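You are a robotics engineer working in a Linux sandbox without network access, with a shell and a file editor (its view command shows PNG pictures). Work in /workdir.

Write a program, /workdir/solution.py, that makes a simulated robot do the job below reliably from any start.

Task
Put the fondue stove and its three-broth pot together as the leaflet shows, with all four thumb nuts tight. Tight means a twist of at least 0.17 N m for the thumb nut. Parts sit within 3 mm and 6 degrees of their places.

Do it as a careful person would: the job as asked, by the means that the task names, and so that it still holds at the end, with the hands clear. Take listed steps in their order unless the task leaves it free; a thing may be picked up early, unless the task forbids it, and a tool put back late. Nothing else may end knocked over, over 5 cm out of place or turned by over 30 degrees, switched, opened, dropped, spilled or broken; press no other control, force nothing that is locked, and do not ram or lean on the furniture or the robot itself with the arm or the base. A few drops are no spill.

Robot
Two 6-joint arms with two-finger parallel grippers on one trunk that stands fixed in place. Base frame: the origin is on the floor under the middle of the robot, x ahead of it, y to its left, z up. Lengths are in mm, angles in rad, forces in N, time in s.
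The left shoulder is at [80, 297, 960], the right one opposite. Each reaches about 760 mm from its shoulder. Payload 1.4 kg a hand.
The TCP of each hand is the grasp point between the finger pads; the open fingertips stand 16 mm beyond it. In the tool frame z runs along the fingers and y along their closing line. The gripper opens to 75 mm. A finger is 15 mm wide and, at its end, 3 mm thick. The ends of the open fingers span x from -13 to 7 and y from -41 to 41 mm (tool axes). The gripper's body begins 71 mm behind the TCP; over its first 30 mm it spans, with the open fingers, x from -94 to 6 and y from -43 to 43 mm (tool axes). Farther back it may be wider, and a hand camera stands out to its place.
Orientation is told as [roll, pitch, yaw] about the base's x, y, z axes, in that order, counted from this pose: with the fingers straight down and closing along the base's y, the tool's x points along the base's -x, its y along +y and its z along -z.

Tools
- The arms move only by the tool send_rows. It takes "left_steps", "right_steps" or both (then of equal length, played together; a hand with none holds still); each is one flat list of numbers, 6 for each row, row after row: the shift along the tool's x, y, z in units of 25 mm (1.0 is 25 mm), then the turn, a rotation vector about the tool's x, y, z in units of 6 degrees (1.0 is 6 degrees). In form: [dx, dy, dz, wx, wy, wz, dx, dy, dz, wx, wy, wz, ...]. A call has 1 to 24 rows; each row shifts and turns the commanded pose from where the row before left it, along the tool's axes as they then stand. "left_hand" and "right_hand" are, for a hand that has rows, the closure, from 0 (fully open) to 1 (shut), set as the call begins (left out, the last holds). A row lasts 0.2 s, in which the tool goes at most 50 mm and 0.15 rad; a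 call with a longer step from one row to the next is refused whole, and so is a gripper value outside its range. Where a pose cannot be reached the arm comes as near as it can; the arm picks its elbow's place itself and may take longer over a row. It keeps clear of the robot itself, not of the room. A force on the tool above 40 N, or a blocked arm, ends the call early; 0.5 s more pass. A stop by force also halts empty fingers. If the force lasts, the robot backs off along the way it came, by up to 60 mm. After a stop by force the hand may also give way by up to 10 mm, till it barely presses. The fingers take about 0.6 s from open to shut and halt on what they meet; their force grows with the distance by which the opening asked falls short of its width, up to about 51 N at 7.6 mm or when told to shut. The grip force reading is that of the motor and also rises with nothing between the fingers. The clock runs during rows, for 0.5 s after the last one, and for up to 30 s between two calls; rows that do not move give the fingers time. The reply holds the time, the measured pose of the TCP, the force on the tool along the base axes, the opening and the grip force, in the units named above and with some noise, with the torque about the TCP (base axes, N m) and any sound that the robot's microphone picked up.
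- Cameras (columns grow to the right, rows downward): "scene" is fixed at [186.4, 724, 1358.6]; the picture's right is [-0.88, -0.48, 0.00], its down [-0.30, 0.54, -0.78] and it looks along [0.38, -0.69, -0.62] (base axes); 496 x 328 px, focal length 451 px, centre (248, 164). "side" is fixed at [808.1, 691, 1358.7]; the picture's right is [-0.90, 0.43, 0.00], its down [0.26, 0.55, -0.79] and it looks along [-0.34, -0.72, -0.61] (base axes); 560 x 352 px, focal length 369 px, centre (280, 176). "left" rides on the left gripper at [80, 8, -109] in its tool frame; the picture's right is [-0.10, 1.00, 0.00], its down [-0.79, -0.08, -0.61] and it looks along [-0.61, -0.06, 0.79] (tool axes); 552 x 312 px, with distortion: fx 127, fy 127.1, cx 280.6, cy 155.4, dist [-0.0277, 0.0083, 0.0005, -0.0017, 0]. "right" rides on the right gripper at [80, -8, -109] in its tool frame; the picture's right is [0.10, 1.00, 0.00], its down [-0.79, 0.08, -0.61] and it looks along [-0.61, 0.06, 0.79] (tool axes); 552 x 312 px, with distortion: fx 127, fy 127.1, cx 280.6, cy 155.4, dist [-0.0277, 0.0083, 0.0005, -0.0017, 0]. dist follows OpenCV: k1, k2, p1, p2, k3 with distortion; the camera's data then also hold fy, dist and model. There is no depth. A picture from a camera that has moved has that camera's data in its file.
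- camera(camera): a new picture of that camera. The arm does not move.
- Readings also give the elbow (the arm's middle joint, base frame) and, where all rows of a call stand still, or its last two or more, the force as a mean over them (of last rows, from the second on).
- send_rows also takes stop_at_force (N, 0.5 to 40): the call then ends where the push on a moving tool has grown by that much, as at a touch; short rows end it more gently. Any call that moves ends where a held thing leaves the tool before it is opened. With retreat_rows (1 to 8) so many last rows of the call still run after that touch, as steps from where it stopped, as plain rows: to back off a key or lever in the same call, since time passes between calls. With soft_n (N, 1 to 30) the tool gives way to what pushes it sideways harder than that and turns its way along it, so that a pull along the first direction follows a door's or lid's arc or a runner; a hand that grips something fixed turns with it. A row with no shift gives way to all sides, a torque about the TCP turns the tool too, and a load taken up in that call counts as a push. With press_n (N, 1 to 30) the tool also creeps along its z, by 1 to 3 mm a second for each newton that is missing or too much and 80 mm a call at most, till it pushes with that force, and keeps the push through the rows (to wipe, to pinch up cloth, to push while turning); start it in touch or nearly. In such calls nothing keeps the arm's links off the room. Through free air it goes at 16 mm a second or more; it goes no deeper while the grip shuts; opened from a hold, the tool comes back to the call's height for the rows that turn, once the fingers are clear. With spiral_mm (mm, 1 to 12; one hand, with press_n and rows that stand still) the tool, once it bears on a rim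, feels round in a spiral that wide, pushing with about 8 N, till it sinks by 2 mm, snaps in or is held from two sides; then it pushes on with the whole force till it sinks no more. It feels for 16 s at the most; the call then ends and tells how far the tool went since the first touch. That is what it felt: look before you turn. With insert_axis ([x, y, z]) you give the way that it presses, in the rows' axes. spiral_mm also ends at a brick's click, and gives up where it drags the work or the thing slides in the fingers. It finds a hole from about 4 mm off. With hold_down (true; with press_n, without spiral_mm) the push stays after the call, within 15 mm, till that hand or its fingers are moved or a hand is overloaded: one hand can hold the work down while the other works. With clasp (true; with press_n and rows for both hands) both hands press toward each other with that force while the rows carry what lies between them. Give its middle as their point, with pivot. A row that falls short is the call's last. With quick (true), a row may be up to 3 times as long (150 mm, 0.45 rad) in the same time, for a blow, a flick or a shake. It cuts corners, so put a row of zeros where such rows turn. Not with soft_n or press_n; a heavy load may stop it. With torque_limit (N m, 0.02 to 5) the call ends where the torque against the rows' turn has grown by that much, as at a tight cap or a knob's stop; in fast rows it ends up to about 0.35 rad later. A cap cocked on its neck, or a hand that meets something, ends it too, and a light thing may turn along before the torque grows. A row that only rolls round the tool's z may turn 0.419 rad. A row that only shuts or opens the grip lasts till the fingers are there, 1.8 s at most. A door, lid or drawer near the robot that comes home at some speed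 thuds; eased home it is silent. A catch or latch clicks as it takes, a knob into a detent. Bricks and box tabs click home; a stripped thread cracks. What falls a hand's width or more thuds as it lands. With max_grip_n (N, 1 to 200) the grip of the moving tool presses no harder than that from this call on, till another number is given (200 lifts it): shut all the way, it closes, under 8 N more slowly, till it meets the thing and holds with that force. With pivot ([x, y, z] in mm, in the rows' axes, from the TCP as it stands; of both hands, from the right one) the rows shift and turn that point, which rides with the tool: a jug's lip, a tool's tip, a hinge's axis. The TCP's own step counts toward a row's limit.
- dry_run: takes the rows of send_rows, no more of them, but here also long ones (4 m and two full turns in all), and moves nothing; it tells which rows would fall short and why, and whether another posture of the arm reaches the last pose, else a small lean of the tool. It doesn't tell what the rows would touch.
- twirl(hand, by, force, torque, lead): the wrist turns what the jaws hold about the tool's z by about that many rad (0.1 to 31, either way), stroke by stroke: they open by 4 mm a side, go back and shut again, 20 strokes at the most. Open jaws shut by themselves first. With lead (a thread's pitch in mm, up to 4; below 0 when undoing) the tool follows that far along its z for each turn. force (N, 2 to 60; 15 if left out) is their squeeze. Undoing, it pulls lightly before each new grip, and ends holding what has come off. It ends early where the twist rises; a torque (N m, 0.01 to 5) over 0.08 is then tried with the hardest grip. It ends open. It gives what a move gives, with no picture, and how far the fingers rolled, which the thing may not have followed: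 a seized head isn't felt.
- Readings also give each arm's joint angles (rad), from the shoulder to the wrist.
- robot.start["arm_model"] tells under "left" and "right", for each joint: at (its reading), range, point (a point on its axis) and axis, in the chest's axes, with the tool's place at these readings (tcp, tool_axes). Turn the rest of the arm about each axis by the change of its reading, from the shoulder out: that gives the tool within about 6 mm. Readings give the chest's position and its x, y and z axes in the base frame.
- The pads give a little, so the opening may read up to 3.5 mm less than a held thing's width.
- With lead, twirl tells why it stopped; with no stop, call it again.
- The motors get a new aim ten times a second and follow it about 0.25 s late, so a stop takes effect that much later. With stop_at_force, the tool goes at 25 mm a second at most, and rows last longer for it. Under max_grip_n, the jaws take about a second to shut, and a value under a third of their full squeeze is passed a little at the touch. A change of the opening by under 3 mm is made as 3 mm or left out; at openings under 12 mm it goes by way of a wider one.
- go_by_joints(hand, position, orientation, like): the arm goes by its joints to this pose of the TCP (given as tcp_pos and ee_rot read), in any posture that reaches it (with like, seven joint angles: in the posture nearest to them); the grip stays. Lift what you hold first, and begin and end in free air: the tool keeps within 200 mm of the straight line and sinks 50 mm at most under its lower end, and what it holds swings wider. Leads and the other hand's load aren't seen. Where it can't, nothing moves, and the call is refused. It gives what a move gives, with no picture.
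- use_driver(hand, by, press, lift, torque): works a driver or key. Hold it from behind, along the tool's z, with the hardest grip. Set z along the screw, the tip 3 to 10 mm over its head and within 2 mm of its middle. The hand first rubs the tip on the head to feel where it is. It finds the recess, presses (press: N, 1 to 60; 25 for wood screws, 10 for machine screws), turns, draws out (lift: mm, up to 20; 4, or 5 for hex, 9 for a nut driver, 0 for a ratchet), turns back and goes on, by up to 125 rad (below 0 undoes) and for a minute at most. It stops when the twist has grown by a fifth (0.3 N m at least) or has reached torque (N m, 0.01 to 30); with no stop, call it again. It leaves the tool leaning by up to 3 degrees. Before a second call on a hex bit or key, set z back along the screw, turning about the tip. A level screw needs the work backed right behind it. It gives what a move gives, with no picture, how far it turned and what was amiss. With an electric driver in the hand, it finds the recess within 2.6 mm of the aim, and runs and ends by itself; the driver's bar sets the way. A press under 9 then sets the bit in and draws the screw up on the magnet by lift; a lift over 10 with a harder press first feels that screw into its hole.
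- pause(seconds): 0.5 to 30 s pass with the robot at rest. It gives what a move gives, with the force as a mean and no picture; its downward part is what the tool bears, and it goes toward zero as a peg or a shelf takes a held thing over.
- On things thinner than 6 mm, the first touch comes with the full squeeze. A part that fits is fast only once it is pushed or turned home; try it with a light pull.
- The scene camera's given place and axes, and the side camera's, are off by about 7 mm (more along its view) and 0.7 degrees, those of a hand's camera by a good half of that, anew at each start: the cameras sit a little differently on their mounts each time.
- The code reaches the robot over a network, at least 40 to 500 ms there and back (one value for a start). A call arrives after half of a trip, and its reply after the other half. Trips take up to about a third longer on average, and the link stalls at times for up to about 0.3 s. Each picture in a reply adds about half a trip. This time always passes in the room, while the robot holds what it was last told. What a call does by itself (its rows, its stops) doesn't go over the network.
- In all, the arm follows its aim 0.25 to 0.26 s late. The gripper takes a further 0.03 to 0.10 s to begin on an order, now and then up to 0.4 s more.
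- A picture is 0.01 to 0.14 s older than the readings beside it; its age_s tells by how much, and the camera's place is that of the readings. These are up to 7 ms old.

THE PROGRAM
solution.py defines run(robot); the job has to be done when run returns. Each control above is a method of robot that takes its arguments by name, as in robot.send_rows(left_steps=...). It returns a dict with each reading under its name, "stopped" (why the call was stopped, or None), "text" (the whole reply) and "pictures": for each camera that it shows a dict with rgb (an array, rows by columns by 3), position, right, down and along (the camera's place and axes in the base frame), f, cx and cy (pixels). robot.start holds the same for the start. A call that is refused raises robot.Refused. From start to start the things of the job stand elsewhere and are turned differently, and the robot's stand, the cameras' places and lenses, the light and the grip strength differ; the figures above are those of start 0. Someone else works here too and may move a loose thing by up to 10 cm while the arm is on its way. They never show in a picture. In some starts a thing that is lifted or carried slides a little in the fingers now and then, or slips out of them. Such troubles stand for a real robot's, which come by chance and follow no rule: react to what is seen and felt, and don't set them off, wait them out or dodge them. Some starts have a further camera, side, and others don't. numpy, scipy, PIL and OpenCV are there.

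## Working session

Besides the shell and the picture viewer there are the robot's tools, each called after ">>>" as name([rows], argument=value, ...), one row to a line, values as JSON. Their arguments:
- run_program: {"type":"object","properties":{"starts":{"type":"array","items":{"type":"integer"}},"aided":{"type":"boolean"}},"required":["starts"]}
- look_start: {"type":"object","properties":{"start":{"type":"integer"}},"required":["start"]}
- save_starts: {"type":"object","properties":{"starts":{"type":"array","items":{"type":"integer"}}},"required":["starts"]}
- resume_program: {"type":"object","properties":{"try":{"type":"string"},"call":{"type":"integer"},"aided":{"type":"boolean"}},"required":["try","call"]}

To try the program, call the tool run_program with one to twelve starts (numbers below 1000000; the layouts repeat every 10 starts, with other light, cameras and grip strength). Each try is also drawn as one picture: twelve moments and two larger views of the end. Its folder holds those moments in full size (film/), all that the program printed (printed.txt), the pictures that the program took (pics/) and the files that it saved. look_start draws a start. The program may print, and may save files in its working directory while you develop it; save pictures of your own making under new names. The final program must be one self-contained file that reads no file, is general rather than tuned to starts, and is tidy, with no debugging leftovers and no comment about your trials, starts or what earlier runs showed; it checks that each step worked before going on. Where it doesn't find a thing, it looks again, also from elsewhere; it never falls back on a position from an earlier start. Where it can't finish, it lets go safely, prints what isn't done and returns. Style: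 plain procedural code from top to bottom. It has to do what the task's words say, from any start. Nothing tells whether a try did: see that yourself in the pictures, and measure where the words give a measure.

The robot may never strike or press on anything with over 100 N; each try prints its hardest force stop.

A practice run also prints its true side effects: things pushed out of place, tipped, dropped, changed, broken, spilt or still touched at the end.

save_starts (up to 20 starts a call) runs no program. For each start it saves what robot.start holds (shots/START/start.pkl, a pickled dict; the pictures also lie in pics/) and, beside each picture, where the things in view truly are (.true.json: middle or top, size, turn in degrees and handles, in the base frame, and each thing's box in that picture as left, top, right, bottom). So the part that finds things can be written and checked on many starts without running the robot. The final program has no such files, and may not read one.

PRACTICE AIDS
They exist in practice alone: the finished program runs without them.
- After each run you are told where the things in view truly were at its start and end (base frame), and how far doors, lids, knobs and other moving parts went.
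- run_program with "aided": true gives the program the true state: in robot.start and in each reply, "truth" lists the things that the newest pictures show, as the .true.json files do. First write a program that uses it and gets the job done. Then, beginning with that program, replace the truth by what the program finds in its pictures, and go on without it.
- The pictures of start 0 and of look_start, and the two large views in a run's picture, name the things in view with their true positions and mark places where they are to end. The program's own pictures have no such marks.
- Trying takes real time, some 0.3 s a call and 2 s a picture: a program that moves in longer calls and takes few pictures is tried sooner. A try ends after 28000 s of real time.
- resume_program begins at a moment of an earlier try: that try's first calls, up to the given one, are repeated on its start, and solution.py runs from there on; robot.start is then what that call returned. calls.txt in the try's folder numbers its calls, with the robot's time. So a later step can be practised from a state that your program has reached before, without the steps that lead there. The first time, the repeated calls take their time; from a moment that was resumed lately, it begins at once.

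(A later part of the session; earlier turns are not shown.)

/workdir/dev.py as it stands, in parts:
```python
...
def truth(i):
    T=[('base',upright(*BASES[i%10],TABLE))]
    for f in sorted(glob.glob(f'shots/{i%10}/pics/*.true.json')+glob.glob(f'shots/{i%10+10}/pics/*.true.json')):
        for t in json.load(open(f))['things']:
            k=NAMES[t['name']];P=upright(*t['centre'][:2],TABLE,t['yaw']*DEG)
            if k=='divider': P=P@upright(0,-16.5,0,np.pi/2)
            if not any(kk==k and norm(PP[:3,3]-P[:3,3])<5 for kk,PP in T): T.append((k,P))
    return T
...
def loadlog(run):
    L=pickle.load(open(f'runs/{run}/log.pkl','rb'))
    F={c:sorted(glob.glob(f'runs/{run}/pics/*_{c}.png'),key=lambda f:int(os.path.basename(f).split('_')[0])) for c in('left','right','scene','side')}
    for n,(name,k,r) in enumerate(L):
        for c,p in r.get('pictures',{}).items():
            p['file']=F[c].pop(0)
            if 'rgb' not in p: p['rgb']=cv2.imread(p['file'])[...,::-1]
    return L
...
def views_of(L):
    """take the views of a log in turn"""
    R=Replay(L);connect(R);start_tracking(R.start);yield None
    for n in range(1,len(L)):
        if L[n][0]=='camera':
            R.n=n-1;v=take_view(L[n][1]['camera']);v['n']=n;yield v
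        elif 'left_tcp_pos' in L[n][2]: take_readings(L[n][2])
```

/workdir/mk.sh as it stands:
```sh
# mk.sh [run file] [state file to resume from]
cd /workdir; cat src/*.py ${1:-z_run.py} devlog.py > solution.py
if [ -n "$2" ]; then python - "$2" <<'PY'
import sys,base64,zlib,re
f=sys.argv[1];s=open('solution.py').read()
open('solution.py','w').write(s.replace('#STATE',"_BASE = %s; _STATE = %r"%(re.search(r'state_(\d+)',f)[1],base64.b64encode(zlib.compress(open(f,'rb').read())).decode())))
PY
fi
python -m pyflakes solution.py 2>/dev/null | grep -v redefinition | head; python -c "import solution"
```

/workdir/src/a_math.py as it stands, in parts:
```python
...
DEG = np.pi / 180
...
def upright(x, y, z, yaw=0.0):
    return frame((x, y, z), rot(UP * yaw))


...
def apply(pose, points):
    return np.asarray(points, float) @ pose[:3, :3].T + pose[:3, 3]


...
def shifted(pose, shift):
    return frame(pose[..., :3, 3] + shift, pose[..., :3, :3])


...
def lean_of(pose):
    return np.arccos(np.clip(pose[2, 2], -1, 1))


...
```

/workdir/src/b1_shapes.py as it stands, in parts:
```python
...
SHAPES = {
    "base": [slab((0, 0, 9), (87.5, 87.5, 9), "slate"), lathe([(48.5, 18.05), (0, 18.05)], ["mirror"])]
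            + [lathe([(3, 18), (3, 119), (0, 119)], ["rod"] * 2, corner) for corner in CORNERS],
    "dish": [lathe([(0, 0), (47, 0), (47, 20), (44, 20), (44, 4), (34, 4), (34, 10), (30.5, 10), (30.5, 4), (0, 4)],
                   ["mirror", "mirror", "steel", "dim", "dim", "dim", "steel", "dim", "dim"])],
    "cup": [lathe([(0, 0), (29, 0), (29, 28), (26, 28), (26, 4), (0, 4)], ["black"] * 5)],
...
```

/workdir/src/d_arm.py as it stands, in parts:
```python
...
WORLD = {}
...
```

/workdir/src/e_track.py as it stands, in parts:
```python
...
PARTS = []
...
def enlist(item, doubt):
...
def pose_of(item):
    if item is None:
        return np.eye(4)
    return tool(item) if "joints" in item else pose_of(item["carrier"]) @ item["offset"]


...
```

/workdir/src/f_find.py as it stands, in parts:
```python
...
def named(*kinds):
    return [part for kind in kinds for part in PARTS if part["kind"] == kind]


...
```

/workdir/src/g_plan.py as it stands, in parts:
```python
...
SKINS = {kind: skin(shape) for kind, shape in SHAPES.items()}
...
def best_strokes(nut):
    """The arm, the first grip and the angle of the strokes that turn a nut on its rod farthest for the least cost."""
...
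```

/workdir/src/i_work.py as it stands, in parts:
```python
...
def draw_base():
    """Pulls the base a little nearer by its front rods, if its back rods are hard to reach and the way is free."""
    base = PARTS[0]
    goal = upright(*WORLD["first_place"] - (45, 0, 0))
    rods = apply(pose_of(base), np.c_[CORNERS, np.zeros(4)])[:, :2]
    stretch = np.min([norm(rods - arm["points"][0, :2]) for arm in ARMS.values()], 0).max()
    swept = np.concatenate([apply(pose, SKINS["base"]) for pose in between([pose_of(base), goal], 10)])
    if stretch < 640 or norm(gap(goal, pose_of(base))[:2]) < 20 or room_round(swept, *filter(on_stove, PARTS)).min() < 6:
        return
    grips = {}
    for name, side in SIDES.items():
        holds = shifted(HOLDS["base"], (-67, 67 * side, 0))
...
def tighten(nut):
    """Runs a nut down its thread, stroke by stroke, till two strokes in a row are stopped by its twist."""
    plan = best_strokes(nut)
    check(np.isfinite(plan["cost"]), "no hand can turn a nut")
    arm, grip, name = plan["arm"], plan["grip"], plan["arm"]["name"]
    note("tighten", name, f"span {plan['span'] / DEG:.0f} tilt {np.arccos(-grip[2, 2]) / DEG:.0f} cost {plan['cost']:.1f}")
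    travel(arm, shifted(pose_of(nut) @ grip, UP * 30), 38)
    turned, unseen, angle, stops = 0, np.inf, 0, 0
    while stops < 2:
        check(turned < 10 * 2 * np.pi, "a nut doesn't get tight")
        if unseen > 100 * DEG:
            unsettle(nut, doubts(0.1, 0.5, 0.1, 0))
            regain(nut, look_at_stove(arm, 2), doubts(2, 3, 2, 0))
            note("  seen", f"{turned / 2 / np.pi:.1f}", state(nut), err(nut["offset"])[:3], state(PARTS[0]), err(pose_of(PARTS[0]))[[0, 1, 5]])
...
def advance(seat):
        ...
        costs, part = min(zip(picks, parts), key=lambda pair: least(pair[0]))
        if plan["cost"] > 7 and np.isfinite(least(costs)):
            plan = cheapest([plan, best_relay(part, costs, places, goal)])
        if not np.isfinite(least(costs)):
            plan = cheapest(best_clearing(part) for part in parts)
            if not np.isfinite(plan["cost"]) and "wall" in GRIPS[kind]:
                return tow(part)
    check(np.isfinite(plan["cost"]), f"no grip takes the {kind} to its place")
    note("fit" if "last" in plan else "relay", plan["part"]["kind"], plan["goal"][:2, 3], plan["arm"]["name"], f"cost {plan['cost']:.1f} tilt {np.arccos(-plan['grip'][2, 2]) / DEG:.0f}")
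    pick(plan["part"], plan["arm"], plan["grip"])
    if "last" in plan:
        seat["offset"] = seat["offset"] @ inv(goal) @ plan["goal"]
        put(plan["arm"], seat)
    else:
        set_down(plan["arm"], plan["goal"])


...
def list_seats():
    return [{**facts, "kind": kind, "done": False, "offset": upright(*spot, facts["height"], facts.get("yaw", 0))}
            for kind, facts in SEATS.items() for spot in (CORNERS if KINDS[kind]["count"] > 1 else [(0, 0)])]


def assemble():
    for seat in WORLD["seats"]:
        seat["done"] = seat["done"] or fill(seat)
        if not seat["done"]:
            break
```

```bash
cd /workdir; cat t13.py; cat dev.py; ls runs | tail -8
```

```text
exec(open('dev.py').read())
def note(*a): print(*a)
for i in map(int,sys.argv[1:]):
    L=loadlog(f'007_start1{i}');g=views_of(L);next(g);t0=time.time()
    for k,P in truth(i): PARTS.append(enlist(dict(kind=k,shape=SHAPES[k],carrier=None,offset=P,found=True),np.zeros(6)))
    pts=np.concatenate([apply(pose_of(p),SKINS[p['kind']]) for p in PARTS]);WORLD.update(patch=(pts.min(0),pts.max(0)),hull=ConvexHull(pts[:,:2]).equations)
    base=PARTS[0];o=f'{i} '
    for kind,seat in SEATS.items():
        for c in (sorted(CORNERS.tolist(),reverse=True) if KINDS[kind]['count']>1 else [(0,0)]):
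            goal=pose_of(base)@upright(*c,seat['height'],seat.get('yaw',0))
            C=[p for p in named(kind) if not on_stove(p)]
            if not C: continue
            places=place_costs(C[0],goal,seat['entry']+15);R=[]
            for p in C:
                picks=pick_costs(p);b=best_transfer(p,picks,places,goal,KINDS[kind]['period']);R.append((b['cost'],min(x.min() for x in picks.values()),p,b,picks))
            c,pc,p,b,picks=min(R,key=lambda r:r[:2])
            if np.isfinite(c): o+=f"{kind[:3]} {b['arm']['name'][0]}{np.arccos(-b['grip'][2,2])/DEG:.0f}:{c:.1f} "
            else: o+=f"{kind[:3]} X({pc:.1f},{min(x.min() for x in places.values()):.1f},{best_relay(p,picks,places,goal)['cost']:.1f}) "
            p.update(carrier=base,offset=inv(pose_of(base))@b.get('goal',goal))
            if kind=='nut':
                a,G=best_strokes(p);o+=f"[{a['name'][0]}{np.arccos(-G[0,2,2])/DEG:.0f},{len(G)*10-10}] " if a else '[none] '
    print(o,f'{time.time()-t0:.0f}s',flush=True)
import pickle,glob,json,sys,time,os
SRC=sorted(glob.glob('/workdir/src/*.py'))
for f in SRC: exec(compile(open(f).read(),f,'exec'))
np.set_printoptions(precision=2,suppress=True,linewidth=170)
NAMES={'steel drip dish':'dish','black burner cup':'cup','blue fuel tin':'tin','brass flame cover':'cover','snuffer lid':'snuffer','wooden leg':'leg','black support ring':'ring','red enamel pot':'pot','three-way divider':'divider','splash guard':'guard','thumb nut':'nut'}
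BASES=[(551,-50),(601,0),(651,0),(651,-100),(601,-100),(601,-150),(501,-50),(601,-50),(601,-50),(501,-100)]
def truth(i):
    T=[('base',upright(*BASES[i%10],TABLE))]
    for f in sorted(glob.glob(f'shots/{i%10}/pics/*.true.json')+glob.glob(f'shots/{i%10+10}/pics/*.true.json')):
        for t in json.load(open(f))['things']:
            k=NAMES[t['name']];P=upright(*t['centre'][:2],TABLE,t['yaw']*DEG)
            if k=='divider': P=P@upright(0,-16.5,0,np.pi/2)
            if not any(kk==k and norm(PP[:3,3]-P[:3,3])<5 for kk,PP in T): T.append((k,P))
    return T
def draw(view,things=None,s=2,flip=True):
    im=cv2.resize(np.clip(view['rgb'],0,255).astype(np.uint8)[...,::-1],None,fx=s,fy=s,interpolation=cv2.INTER_CUBIC)
    if things:
        e=expected_edges(view,things,range(len(things)))
        for p in e['pixel']: cv2.circle(im,tuple(int(round(x*16)) for x in (p+.5)*s-.5),10 if s<4 else 16,(0,255,0),-1,cv2.LINE_AA,4)
    return im[::-1,::-1].copy() if flip and view['focal'][0]<200 else im
def grid(ims,cols,out='v/m.png'):
    h=max(i.shape[0] for i in ims);w=max(i.shape[1] for i in ims);rows=-(-len(ims)//cols)
    M=np.zeros((h*rows,w*cols,3),np.uint8)
    for k,i in enumerate(ims): M[k//cols*h:k//cols*h+i.shape[0],k%cols*w:k%cols*w+i.shape[1]]=i
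    cv2.imwrite(out,M)
def loadlog(run):
    L=pickle.load(open(f'runs/{run}/log.pkl','rb'))
    F={c:sorted(glob.glob(f'runs/{run}/pics/*_{c}.png'),key=lambda f:int(os.path.basename(f).split('_')[0])) for c in('left','right','scene','side')}
    for n,(name,k,r) in enumerate(L):
        for c,p in r.get('pictures',{}).items():
            p['file']=F[c].pop(0)
            if 'rgb' not in p: p['rgb']=cv2.imread(p['file'])[...,::-1]
    return L
class Replay:
    Refused=RuntimeError
    def __init__(s,L): s.L=L;s.start=L[0][2];s.n=0
    def __getattr__(s,name):
        def f(**k):
            s.n+=1
            if s.n>=len(s.L) or s.L[s.n][0]!=name: raise SystemExit(f'replay ends at {s.n}')
            return s.L[s.n][2]
        return f
def views_of(L):
    """take the views of a log in turn"""
    R=Replay(L);connect(R);start_tracking(R.start);yield None
    for n in range(1,len(L)):
        if L[n][0]=='camera':
            R.n=n-1;v=take_view(L[n][1]['camera']);v['n']=n;yield v
        elif 'left_tcp_pos' in L[n][2]: take_readings(L[n][2])
007_start19
008_start6
008_start9
009_start6
009_start9
010_start6
010_start9
011_start6
```

```bash
cd /workdir; export OMP_NUM_THREADS=1 OPENBLAS_NUM_THREADS=1; cat > t13.py <<'E'
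exec(open('dev.py').read())
O=[]
def note(*a): O.append(' '.join(str(np.round(x).astype(int)) if isinstance(x,np.ndarray) else str(x) for x in a).replace('cost ','').replace('tilt ','t').replace('right','R').replace('left','L'))
def pick(part,arm,grip): arm['load_']=part
def put(arm,seat): arm['load_'].update(carrier=PARTS[0],offset=seat['offset'].copy(),seat=seat)
def set_down(arm,spot): arm['load_'].update(offset=spot)
def tighten(nut):
    p=best_strokes(nut);O.append(f"[{p['arm']['name'][0]} span {p['span']/DEG:.0f} t{np.arccos(-p['grip'][2,2])/DEG:.0f}]" if np.isfinite(p['cost']) else '[NONE]')
def recover(): pass
def grasp(part,arm,grip,op):
    if part['kind']=='base': part['offset']=upright(*WORLD['first_place']-(45,0,0))
    else: part['offset']=shifted(part['offset'],np.array([-25,0,0.]))
    raise RuntimeError('stub')
for i in map(int,sys.argv[1:]):
    L=loadlog(f'007_start1{i}');g=views_of(L);next(g);t0=time.time();O.clear()
    for k,P in truth(i): PARTS.append(enlist(dict(kind=k,shape=SHAPES[k],carrier=None,offset=P,found=True,seat=None),np.zeros(6)))
    pts=np.concatenate([apply(pose_of(p),SKINS[p['kind']]) for p in PARTS]);WORLD.update(patch=(pts.min(0),pts.max(0)),hull=ConvexHull(pts[:,:2]).equations)
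    WORLD.update(seats=list_seats(), failed=[], first_place=pose_of(PARTS[0])[:3, 3])
    if len(named('nut'))<4: WORLD['seats'].remove([s for s in WORLD['seats'] if s['kind']=='nut'][-1]) if 0 else WORLD['seats'].pop(13)
    assemble()
    print(i,' | '.join(re.sub(r'^fit (\w\w\w)\w* \[.*?\]',r'\1',o) for o in O),f'{time.time()-t0:.0f}s',flush=True)
E
sed -i '1s/^/import re\n/' t13.py
(python t13.py 0 1 2 3 4 > /tmp/a.txt 2>&1 &) ; python t13.py 5 6 7 8 9 > /tmp/b.txt 2>&1; sleep 20; cat /tmp/a.txt /tmp/b.txt | cut -c1-900
```

```text
/workdir/src/g_plan.py:119: RuntimeWarning: invalid value encountered in arccos
  extra = 0.6 * (np.arccos(-poses[..., 2, 2]) - 0.35) ** 2
0 TROUBLE the dish is out of reach | TROUBLE the dish is out of reach | TROUBLE the dish is out of reach | TROUBLE the dish is out of reach | TROUBLE the dish is out of reach | TROUBLE the dish is out of reach | TROUBLE the dish is out of reach | TROUBLE the dish is out of reach | TROUBLE the dish is out of reach | TROUBLE the dish is out of reach 20s
1 TROUBLE the dish is out of reach | TROUBLE the dish is out of reach | TROUBLE the dish is out of reach | TROUBLE the dish is out of reach | TROUBLE the dish is out of reach | TROUBLE the dish is out of reach | TROUBLE the dish is out of reach | TROUBLE the dish is out of reach | TROUBLE the dish is out of reach | TROUBLE the dish is out of reach 15s
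2 TROUBLE the dish is out of reach | TROUBLE the dish is out of reach | TROUBLE the dish is out of reach | TROUBLE the dish is out of reach | TROUBLE the dish is out of reach | TROUBLE the dish is out of reach | TROUBLE the dish is out of reach | TROUBLE the dish is out of reach | TROUBLE the dish is out of reach | TROUBLE the dish is out of reach 13s
3 TROUBLE no grip takes the dish to its place | TROUBLE no grip takes the dish to its place | TROUBLE no grip takes the dish to its place | TROUBLE no grip takes the dish to its place | TROUBLE no grip takes the dish to its place | TROUBLE no grip takes the dish to its place | TROUBLE no grip takes the dish to its place | TROUBLE no grip takes the dish to its place | TROUBLE no grip takes the dish to its place | TROUBLE no grip takes the dish to its place 16s
4 TROUBLE the dish is out of reach | TROUBLE the dish is out of reach | TROUBLE the dish is out of reach | TROUBLE the dish is out of reach | TROUBLE the dish is out of reach | TROUBLE the dish is out of reach | TROUBLE the dish is out of reach | TROUBLE the dish is out of reach | TROUBLE the dish is out of reach | TROUBLE the dish is out of reach 15s
/workdir/src/g_plan.py:119: RuntimeWarning: invalid value encountered in arccos
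  extra = 0.6 * (np.arccos(-poses[..., 2, 2]) - 0.35) ** 2
5 TROUBLE the dish is out of reach | TROUBLE the dish is out of reach | TROUBLE the dish is out of reach | TROUBLE the dish is out of reach | TROUBLE the dish is out of reach | TROUBLE the dish is out of reach | TROUBLE the dish is out of reach | TROUBLE the dish is out of reach | TROUBLE the dish is out of reach | TROUBLE the dish is out of reach 28s
6 TROUBLE the dish is out of reach | TROUBLE the dish is out of reach | TROUBLE the dish is out of reach | TROUBLE the dish is out of reach | TROUBLE the dish is out of reach | TROUBLE the dish is out of reach | TROUBLE the dish is out of reach | TROUBLE the dish is out of reach | TROUBLE the dish is out of reach | TROUBLE the dish is out of reach 44s
7 TROUBLE the dish is out of reach | TROUBLE the dish is out of reach | TROUBLE the dish is out of reach | TROUBLE the dish is out of reach | TROUBLE the dish is out of reach | TROUBLE the dish is out of reach | TROUBLE the dish is out of reach | TROUBLE the dish is out of reach | TROUBLE the dish is out of reach | TROUBLE the dish is out of reach 13s
8 TROUBLE the dish is out of reach | TROUBLE the dish is out of reach | TROUBLE the dish is out of reach | TROUBLE the dish is out of reach | TROUBLE the dish is out of reach | TROUBLE the dish is out of reach | TROUBLE the dish is out of reach | TROUBLE the dish is out of reach | TROUBLE the dish is out of reach | TROUBLE the dish is out of reach 14s
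9 TROUBLE the dish is out of reach | TROUBLE the dish is out of reach | TROUBLE the dish is out of reach | TROUBLE the dish is out of reach | TROUBLE the dish is out of reach | TROUBLE the dish is out of reach | TROUBLE the dish is out of reach | TROUBLE the dish is out of reach | TROUBLE the dish is out of reach | TROUBLE the dish is out of reach 68s
```

```bash
cd /workdir; export OMP_NUM_THREADS=1 OPENBLAS_NUM_THREADS=1
sed -i 's/return np.arccos(np.clip(pose\[2, 2\], -1, 1))/return np.arccos(np.clip(pose[..., 2, 2], -1, 1))/' src/a_math.py
sed -i 's/extra = 0.6 \* (np.arccos(-poses\[..., 2, 2\]) - 0.35) \*\* 2/extra = 0.6 * (160 * DEG - lean_of(poses)) ** 2/' src/g_plan.py
sed -i "s/np.arccos(-plan\['grip'\]\[2, 2\]) \/ DEG/180 - lean_of(plan['grip']) \/ DEG/; s/np.arccos(-grip\[2, 2\]) \/ DEG/180 - lean_of(grip) \/ DEG/" src/i_work.py
(python t13.py 0 1 2 3 4 > /tmp/a.txt 2>&1 &) ; python t13.py 5 6 7 8 9 > /tmp/b.txt 2>&1; sleep 30; cat /tmp/a.txt /tmp/b.txt | cut -c1-800
```

```text
0 dis L 3.9 t40 | cup R 3.0 t35 | tin R 2.3 t30 | cov L 2.3 t40 | snu R 3.1 t40 | leg L 1.4 t55 | leg R 1.4 t55 | leg L 1.0 t35 | leg L 1.0 t45 | rin L 1.2 t40 | nut L 2.0 t45 | [l span 80 t50] | nut R 1.7 t45 | [r span 100 t45] | nut L 1.3 t25 | [l span 120 t25] | pot R 1.1 t35 | div R 1.1 t50 | gua R 1.7 t45 13s
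Traceback (most recent call last):
  File "/workdir/t13.py", line 21, in <module>
    assemble()
    ~~~~~~~~^^
  File "/workdir/src/i_work.py", line 403, in assemble
    seat["done"] = seat["done"] or fill(seat)
                                   ~~~~^^^^^^
  File "/workdir/src/i_work.py", line 381, in fill
    draw_base()
    ~~~~~~~~~^^
  File "/workdir/src/i_work.py", line 186, in draw_base
    note("draw base", f"{stretch:.0f}", err(pose_of(base)))
                                        ^^^
NameError: name 'err' is not defined
Traceback (most recent call last):
  File "/workdir/t13.py", line 21, in <module>
    assemble()
    ~~~~~~~~^^
  File "/workdir/src/i_work.py", line 403, in assemble
    seat["done"] = seat["done"] or fill(seat)
                                   ~~~~^^^^^^
  File "/workdir/src/i_work.py", line 381, in fill
    draw_base()
    ~~~~~~~~~^^
  File "/workdir/src/i_work.py", line 186, in draw_base
    note("draw base", f"{stretch:.0f}", err(pose_of(base)))
                                        ^^^
NameError: name 'err' is not defined
```

```bash
cd /workdir; export OMP_NUM_THREADS=1 OPENBLAS_NUM_THREADS=1
sed -i 's/^O=\[\]/O=[]\ndef err(P): return P[:2,3]/' t13.py
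(python t13.py 1 2 3 4 > /tmp/a.txt 2>&1 &) ; python t13.py 5 6 7 8 9 > /tmp/b.txt 2>&1; sleep 10; cat /tmp/a.txt /tmp/b.txt | cut -c1-800
```

```text
1 dis L 4.4 t45 | cup L 3.5 t40 | draw base 651 [601   0] | TROUBLE stub | tin L 2.3 t35 | cov L 2.1 t35 | snu L 3.4 t30 | leg L 1.5 t55 | leg R 1.5 t55 | leg L 1.0 t30 | leg L 1.0 t45 | rin L 1.2 t40 | nut L 1.8 t45 | [l span 80 t45] | nut L 3.1 t50 | [r span 80 t45] | nut L 1.3 t25 | [l span 120 t20] | pot R 1.3 t40 | div R 1.4 t55 | gua R 1.7 t45 12s
2 dis L 5.7 t45 | cup L 4.6 t45 | draw base 698 [651   0] | TROUBLE stub | tin L 2.7 t40 | cov L 7.0 t45 | snu L 3.4 t40 | leg L 1.6 t55 | leg R 1.5 t55 | leg L 1.0 t35 | leg L 1.0 t50 | rin L 1.6 t40 | nut L 2.7 t50 | [l span 70 t55] | relay nut [419 111] L 4.1 t20 | nut R 2.7 t50 | [r span 70 t55] | nut L 1.3 t30 | [l span 120 t30] | pot R 3.0 t55 | div R 1.2 t60 | gua R 1.9 t50 15s
3 TROUBLE no grip takes the dish to its place | TROUBLE no grip takes the dish to its place | TROUBLE no grip takes the dish to its place | TROUBLE no grip takes the dish to its place | TROUBLE no grip takes the dish to its place | TROUBLE no grip takes the dish to its place | TROUBLE no grip takes the dish to its place | TROUBLE no grip takes the dish to its place | TROUBLE no grip takes the dish to its place | TROUBLE no grip takes the dish to its place 16s
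4 dis L 4.9 t45 | cup R 3.0 t40 | draw base 664 [ 601 -100] | TROUBLE stub | tin R 2.3 t30 | cov R 2.0 t25 | snu L 6.4 t50 | leg R 1.5 t55 | leg R 1.3 t40 | leg L 1.0 t40 | leg L 1.2 t55 | rin L 1.8 t45 | nut R 1.7 t45 | [r span 90 t50] | nut R 2.2 t45 | [r span 110 t45] | nut L 1.4 t30 | [r span 120 t25] | pot R 1.2 t35 | div R 0.9 t50 | gua R 1.6 t40 12s
5 relay dish [421 -72] L 6.2 t35 | dis R 3.8 t35 | cup R 3.0 t30 | draw base 646 [ 601 -150] | TROUBLE stub | tin R 2.3 t35 | cov R 2.1 t30 | snu R 3.1 t30 | leg R 1.3 t50 | leg R 1.2 t45 | leg L 1.1 t45 | leg L 1.5 t60 | rin L 2.3 t50 | nut R 1.6 t40 | [r span 100 t50] | nut R 1.5 t40 | [r span 100 t40] | nut L 1.4 t40 | [r span 120 t20] | pot R 1.5 t40 | div R 0.9 t45 | gua R 1.5 t35 17s
6 dis L 3.6 t25 | cup R 2.9 t25 | tin R 2.2 t25 | cov L 2.1 t35 | snu R 3.4 t40 | leg L 1.2 t45 | leg R 1.2 t45 | leg L 1.0 t30 | leg L 1.0 t40 | rin L 1.0 t30 | nut R 1.7 t40 | [l span 100 t40] | nut L 2.6 t50 | [r span 120 t35] | nut L 1.3 t25 | [l span 120 t15] | pot R 1.1 t30 | div R 1.2 t45 | gua R 1.5 t35 16s
7 dis L 5.8 t45 | cup R 3.1 t40 | tin L 3.0 t45 | cov R 2.2 t35 | draw base 671 [601 -50] | TROUBLE stub | snu R 3.1 t40 | leg L 1.4 t55 | leg R 3.2 t65 | leg L 1.0 t35 | leg L 1.0 t50 | rin L 1.4 t45 | nut L 2.0 t45 | [l span 80 t50] | nut R 1.9 t45 | [r span 100 t45] | nut L 1.3 t25 | [l span 120 t25] | pot R 1.7 t45 | div R 1.1 t55 | gua R 1.7 t45 12s
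8 draw base 671 [601 -50] | TROUBLE stub | TROUBLE the dish is out of reach | TROUBLE the dish is out of reach | TROUBLE the dish is out of reach | TROUBLE the dish is out of reach | TROUBLE the dish is out of reach | TROUBLE the dish is out of reach | TROUBLE the dish is out of reach | TROUBLE the dish is out of reach | TROUBLE the dish is out of reach 12s
9 dis L 3.9 t35 | cup R 2.9 t20 | tin R 2.2 t20 | cov R 1.9 t20 | snu R 3.0 t15 | leg R 1.3 t45 | leg R 1.3 t55 | leg L 1.4 t50 | leg L 1.2 t55 | rin L 1.1 t35 | nut R 1.5 t40 | [r span 100 t40] | nut R 1.4 t30 | [r span 120 t30] | nut L 1.3 t25 | [r span 120 t15] | pot R 1.0 t30 | div R 0.9 t40 | gua R 1.6 t35 14s
```

```bash
cd /workdir; bash mk.sh
```

```text
(no output)
```

>>> run_program(starts=[6,9,4])

```text
start 6: the program ran to its end; ended at 3299 s after 1919 calls; force stops 0; side effects: none; picture: runs/012_start6/film.png
truly, at the start (base frame, mm): steel drip dish middle [577.0, 315.0, 750.0], turned 117.0 degrees; black burner cup middle [347.0, -124.0, 754.0], turned -80.0 degrees; blue fuel tin middle [325.0, -11.0, 759.0], turned -124.0 degrees; brass flame cover middle [423.0, 300.0, 749.0], turned 11.0 degrees; snuffer lid middle [309.0, 161.0, 751.0], turned -79.0 degrees; wooden leg middle [372.0, 201.0, 780.0], turned 23.0 degrees; wooden leg middle [429.0, 228.0, 780.0], turned -112.0 degrees; wooden leg middle [376.0, 83.0, 780.0], turned 104.0 degrees; wooden leg middle [373.0, 147.0, 780.0], turned 142.0 degrees; black support ring middle [598.0, 145.0, 745.0], turned -88.0 degrees; red enamel pot middle [583.0, -242.0, 785.0], turned -3.0 degrees; three-way divider middle [305.0, -435.0, 788.0], turned 104.0 degrees; splash guard middle [362.0, -246.0, 751.0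], turned -90.0 degrees; thumb nut middle [303.0, 356.0, 746.0], turned -45.0 degrees; thumb nut middle [388.0, 367.0, 746.0], turned 45.0 degrees; thumb nut middle [455.0, 178.0, 746.0], turned 86.0 degrees
truly, at the end (base frame, mm): steel drip dish middle [501.0, -56.0, 762.0], turned 41.0 degrees; black burner cup middle [501.0, -57.0, 770.0], turned 171.0 degrees; blue fuel tin middle [501.0, -57.0, 779.0], turned 136.0 degrees; brass flame cover middle [501.0, -58.0, 793.0], turned -14.0 degrees; snuffer lid middle [501.0, -59.0, 810.0], turned -69.0 degrees; wooden leg middle [435.0, -125.0, 798.0], turned -34.0 degrees; wooden leg middle [432.0, 10.0, 798.0], turned -161.0 degrees; wooden leg middle [566.0, 13.0, 798.0], turned 41.0 degrees; wooden leg middle [569.0, -121.0, 798.0], turned 48.0 degrees; black support ring middle [500.0, -55.0, 843.0], turned -89.0 degrees; red enamel pot middle [352.0, 185.0, 785.0], turned 20.0 degrees; three-way divider middle [305.0, -435.0, 788.0], turned 104.0 degrees; splash guard middle [362.0, -246.0, 751.0], turned -90.0 degrees; thumb nut middle [434.0, -124.0, 855.0], turned 75.0 degrees; thumb nut middle [431.0, 9.0, 854.0], turned -30.0 degrees; thumb nut middle [569.0, -121.0, 854.0], turned -8.0 degrees
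Not done: nut, pot, divider, guard
DEV calls 1920 pics 275 real 4885 cpu 238

start 9: the program ran to its end; ended at 891 s after 478 calls; force stops 0; side effects: st leg is still touched; picture: runs/012_start9/film.png
truly, at the start (base frame, mm): steel drip dish middle [515.0, 261.0, 750.0], turned -164.0 degrees; black burner cup middle [307.0, -159.0, 754.0], turned -10.0 degrees; blue fuel tin middle [342.0, -75.0, 759.0], turned -82.0 degrees; brass flame cover middle [293.0, 15.0, 749.0], turned 154.0 degrees; snuffer lid middle [338.0, 107.0, 751.0], turned -111.0 degrees; wooden leg middle [345.0, 232.0, 780.0], turned -97.0 degrees; wooden leg middle [656.0, 265.0, 780.0], turned -107.0 degrees; wooden leg middle [678.0, 219.0, 780.0], turned -113.0 degrees; wooden leg middle [280.0, 321.0, 780.0], turned 148.0 degrees; black support ring middle [536.0, 98.0, 745.0], turned -97.0 degrees; red enamel pot middle [612.0, -405.0, 785.0], turned -85.0 degrees; three-way divider middle [355.0, -451.0, 788.0], turned -107.0 degrees; splash guard middle [337.0, -289.0, 751.0], turned -88.0 degrees; thumb nut middle [403.0, 133.0, 746.0], turned -153.0 degrees; thumb nut middle [338.0, 299.0, 746.0], turned 158.0 degrees; thumb nut middle [400.0, 41.0, 746.0], turned 27.0 degrees
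truly, at the end (base frame, mm): steel drip dish middle [439.0, -124.0, 762.0], turned 172.0 degrees; black burner cup middle [439.0, -123.0, 770.0], turned -92.0 degrees; blue fuel tin middle [440.0, -123.0, 779.0], turned -129.0 degrees; brass flame cover middle [440.0, -122.0, 793.0], turned -179.0 degrees; snuffer lid middle [441.0, -121.0, 810.0], turned -141.0 degrees; wooden leg middle [513.0, -20.0, 903.0], turned -155.0 degrees; wooden leg middle [656.0, 265.0, 780.0], turned -107.0 degrees; wooden leg middle [678.0, 219.0, 780.0], turned -113.0 degrees; wooden leg middle [280.0, 321.0, 780.0], turned 148.0 degrees; black support ring middle [536.0, 98.0, 745.0], turned -97.0 degrees; red enamel pot middle [612.0, -405.0, 785.0], turned -85.0 degrees; three-way divider middle [355.0, -451.0, 788.0], turned -107.0 degrees; splash guard middle [334.0, -294.0, 751.0], turned -88.0 degrees; thumb nut middle [403.0, 133.0, 746.0], turned -153.0 degrees; thumb nut middle [338.0, 299.0, 746.0], turned 158.0 degrees; thumb nut middle [400.0, 41.0, 746.0], turned 27.0 degrees
at["done"] = seat["done"] or fill(seat)
                                   ~~~~^^^^^^
  File "solution.py", line 1796, in fill
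    return _fill(seat)
  File "solution.py", line 1731, in fill
    advance(seat)
    ~~~~~~~^^^^^^
  File "solution.py", line 1692, in advance
    put(plan["arm"], seat)
    ~~~^^^^^^^^^^^^^^^^^^^
  File "solution.py", line 1603, in put
    view = look_at_stove(arm, 3)
  File "solution.py", line 1564, in look_at_stove
    regain(PARTS[0], view, doubts(5, 0, 0, 3))
    ~~~~~~^^^^^^^^^^^^^^^^^^^^^^^^^^^^^^^^^^^^
  File "solution.py", line 1307, in regain
    edges = expected_edges(view, things, [k for k, thing in enumerate(things) if thing is part], 4)
  File "solution.py", line 400, in expected_edges
    local, world, ahead, index = map(np.concatenate, (local, world, ahead, index))
    ^^^^^^^^^^^^^^^^^^^^^^^^^^
ValueError: need at least one array to concatenate

DEV calls 479 pics 99 real 1012 cpu 215

start 4: the program ran to its end; ended at 1473 s after 1048 calls; force stops 0; side effects: st ring is still touched; picture: runs/012_start4/film.png
truly, at the start (base frame, mm): steel drip dish middle [709.0, 278.0, 750.0], turned -140.0 degrees; black burner cup middle [446.0, -154.0, 754.0], turned 151.0 degrees; blue fuel tin middle [418.0, -66.0, 759.0], turned -93.0 degrees; brass flame cover middle [417.0, 43.0, 749.0], turned 143.0 degrees; snuffer lid middle [507.0, 316.0, 751.0], turned -3.0 degrees; wooden leg middle [509.0, 64.0, 780.0], turned 66.0 degrees; wooden leg middle [518.0, 115.0, 780.0], turned -93.0 degrees; wooden leg middle [403.0, 246.0, 780.0], turned -168.0 degrees; wooden leg middle [447.0, 313.0, 780.0], turned -31.0 degrees; black support ring middle [678.0, 98.0, 745.0], turned -81.0 degrees; red enamel pot middle [666.0, -356.0, 785.0], turned 96.0 degrees; three-way divider middle [468.0, -453.0, 788.0], turned 88.0 degrees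; splash guard middle [497.0, -296.0, 751.0], turned -89.0 degrees; thumb nut middle [400.0, 332.0, 746.0], turned 149.0 degrees; thumb nut middle [384.0, 149.0, 746.0], turned -81.0 degrees; thumb nut middle [531.0, 165.0, 746.0], turned -5.0 degrees
truly, at the end (base frame, mm): steel drip dish middle [552.0, -91.0, 762.0], turned -154.0 degrees; black burner cup middle [552.0, -91.0, 770.0], turned -166.0 degrees; blue fuel tin middle [553.0, -91.0, 779.0], turned -114.0 degrees; brass flame cover middle [553.0, -91.0, 793.0], turned 37.0 degrees; snuffer lid middle [553.0, -91.0, 810.0], turned -16.0 degrees; wooden leg middle [619.0, -157.0, 798.0], turned 29.0 degrees; wooden leg middle [483.0, -24.0, 798.0], turned -99.0 degrees; wooden leg middle [618.0, -23.0, 798.0], turned 152.0 degrees; wooden leg middle [485.0, -159.0, 798.0], turned -139.0 degrees; black support ring middle [552.0, -91.0, 843.0], turned -90.0 degrees; red enamel pot middle [666.0, -356.0, 785.0], turned 96.0 degrees; three-way divider middle [468.0, -453.0, 788.0], turned 88.0 degrees; splash guard middle [497.0, -296.0, 751.0], turned -89.0 degrees; thumb nut middle [400.0, 332.0, 746.0], turned 149.0 degrees; thumb nut middle [595.0, -33.0, 860.0], turned -63.0 degrees; thumb nut middle [531.0, 165.0, 746.0], turned -5.0 degrees
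Traceback (most recent call last):
  File "solution.py", line 1810, in run
    try: _run(_Spy(robot))
         ~~~~^^^^^^^^^^^^^
  File "solution.py", line 1767, in run
    send_home(arm)
    ~~~~~~~~~^^^^^
  File "solution.py", line 1367, in send_home
    lead(arm, home)
    ~~~~^^^^^^^^^^^
  File "solution.py", line 1357, in lead
    check(way, f"there is no way for the {arm['name']} hand")
    ~~~~~^^^^^^^^^^^^^^^^^^^^^^^^^^^^^^^^^^^^^^^^^^^^^^^^^^^^
  File "solution.py", line 17, in check
    raise RuntimeError(trouble)
RuntimeError: there is no way for the right hand

DEV calls 1049 pics 164 real 1683 cpu 197
```

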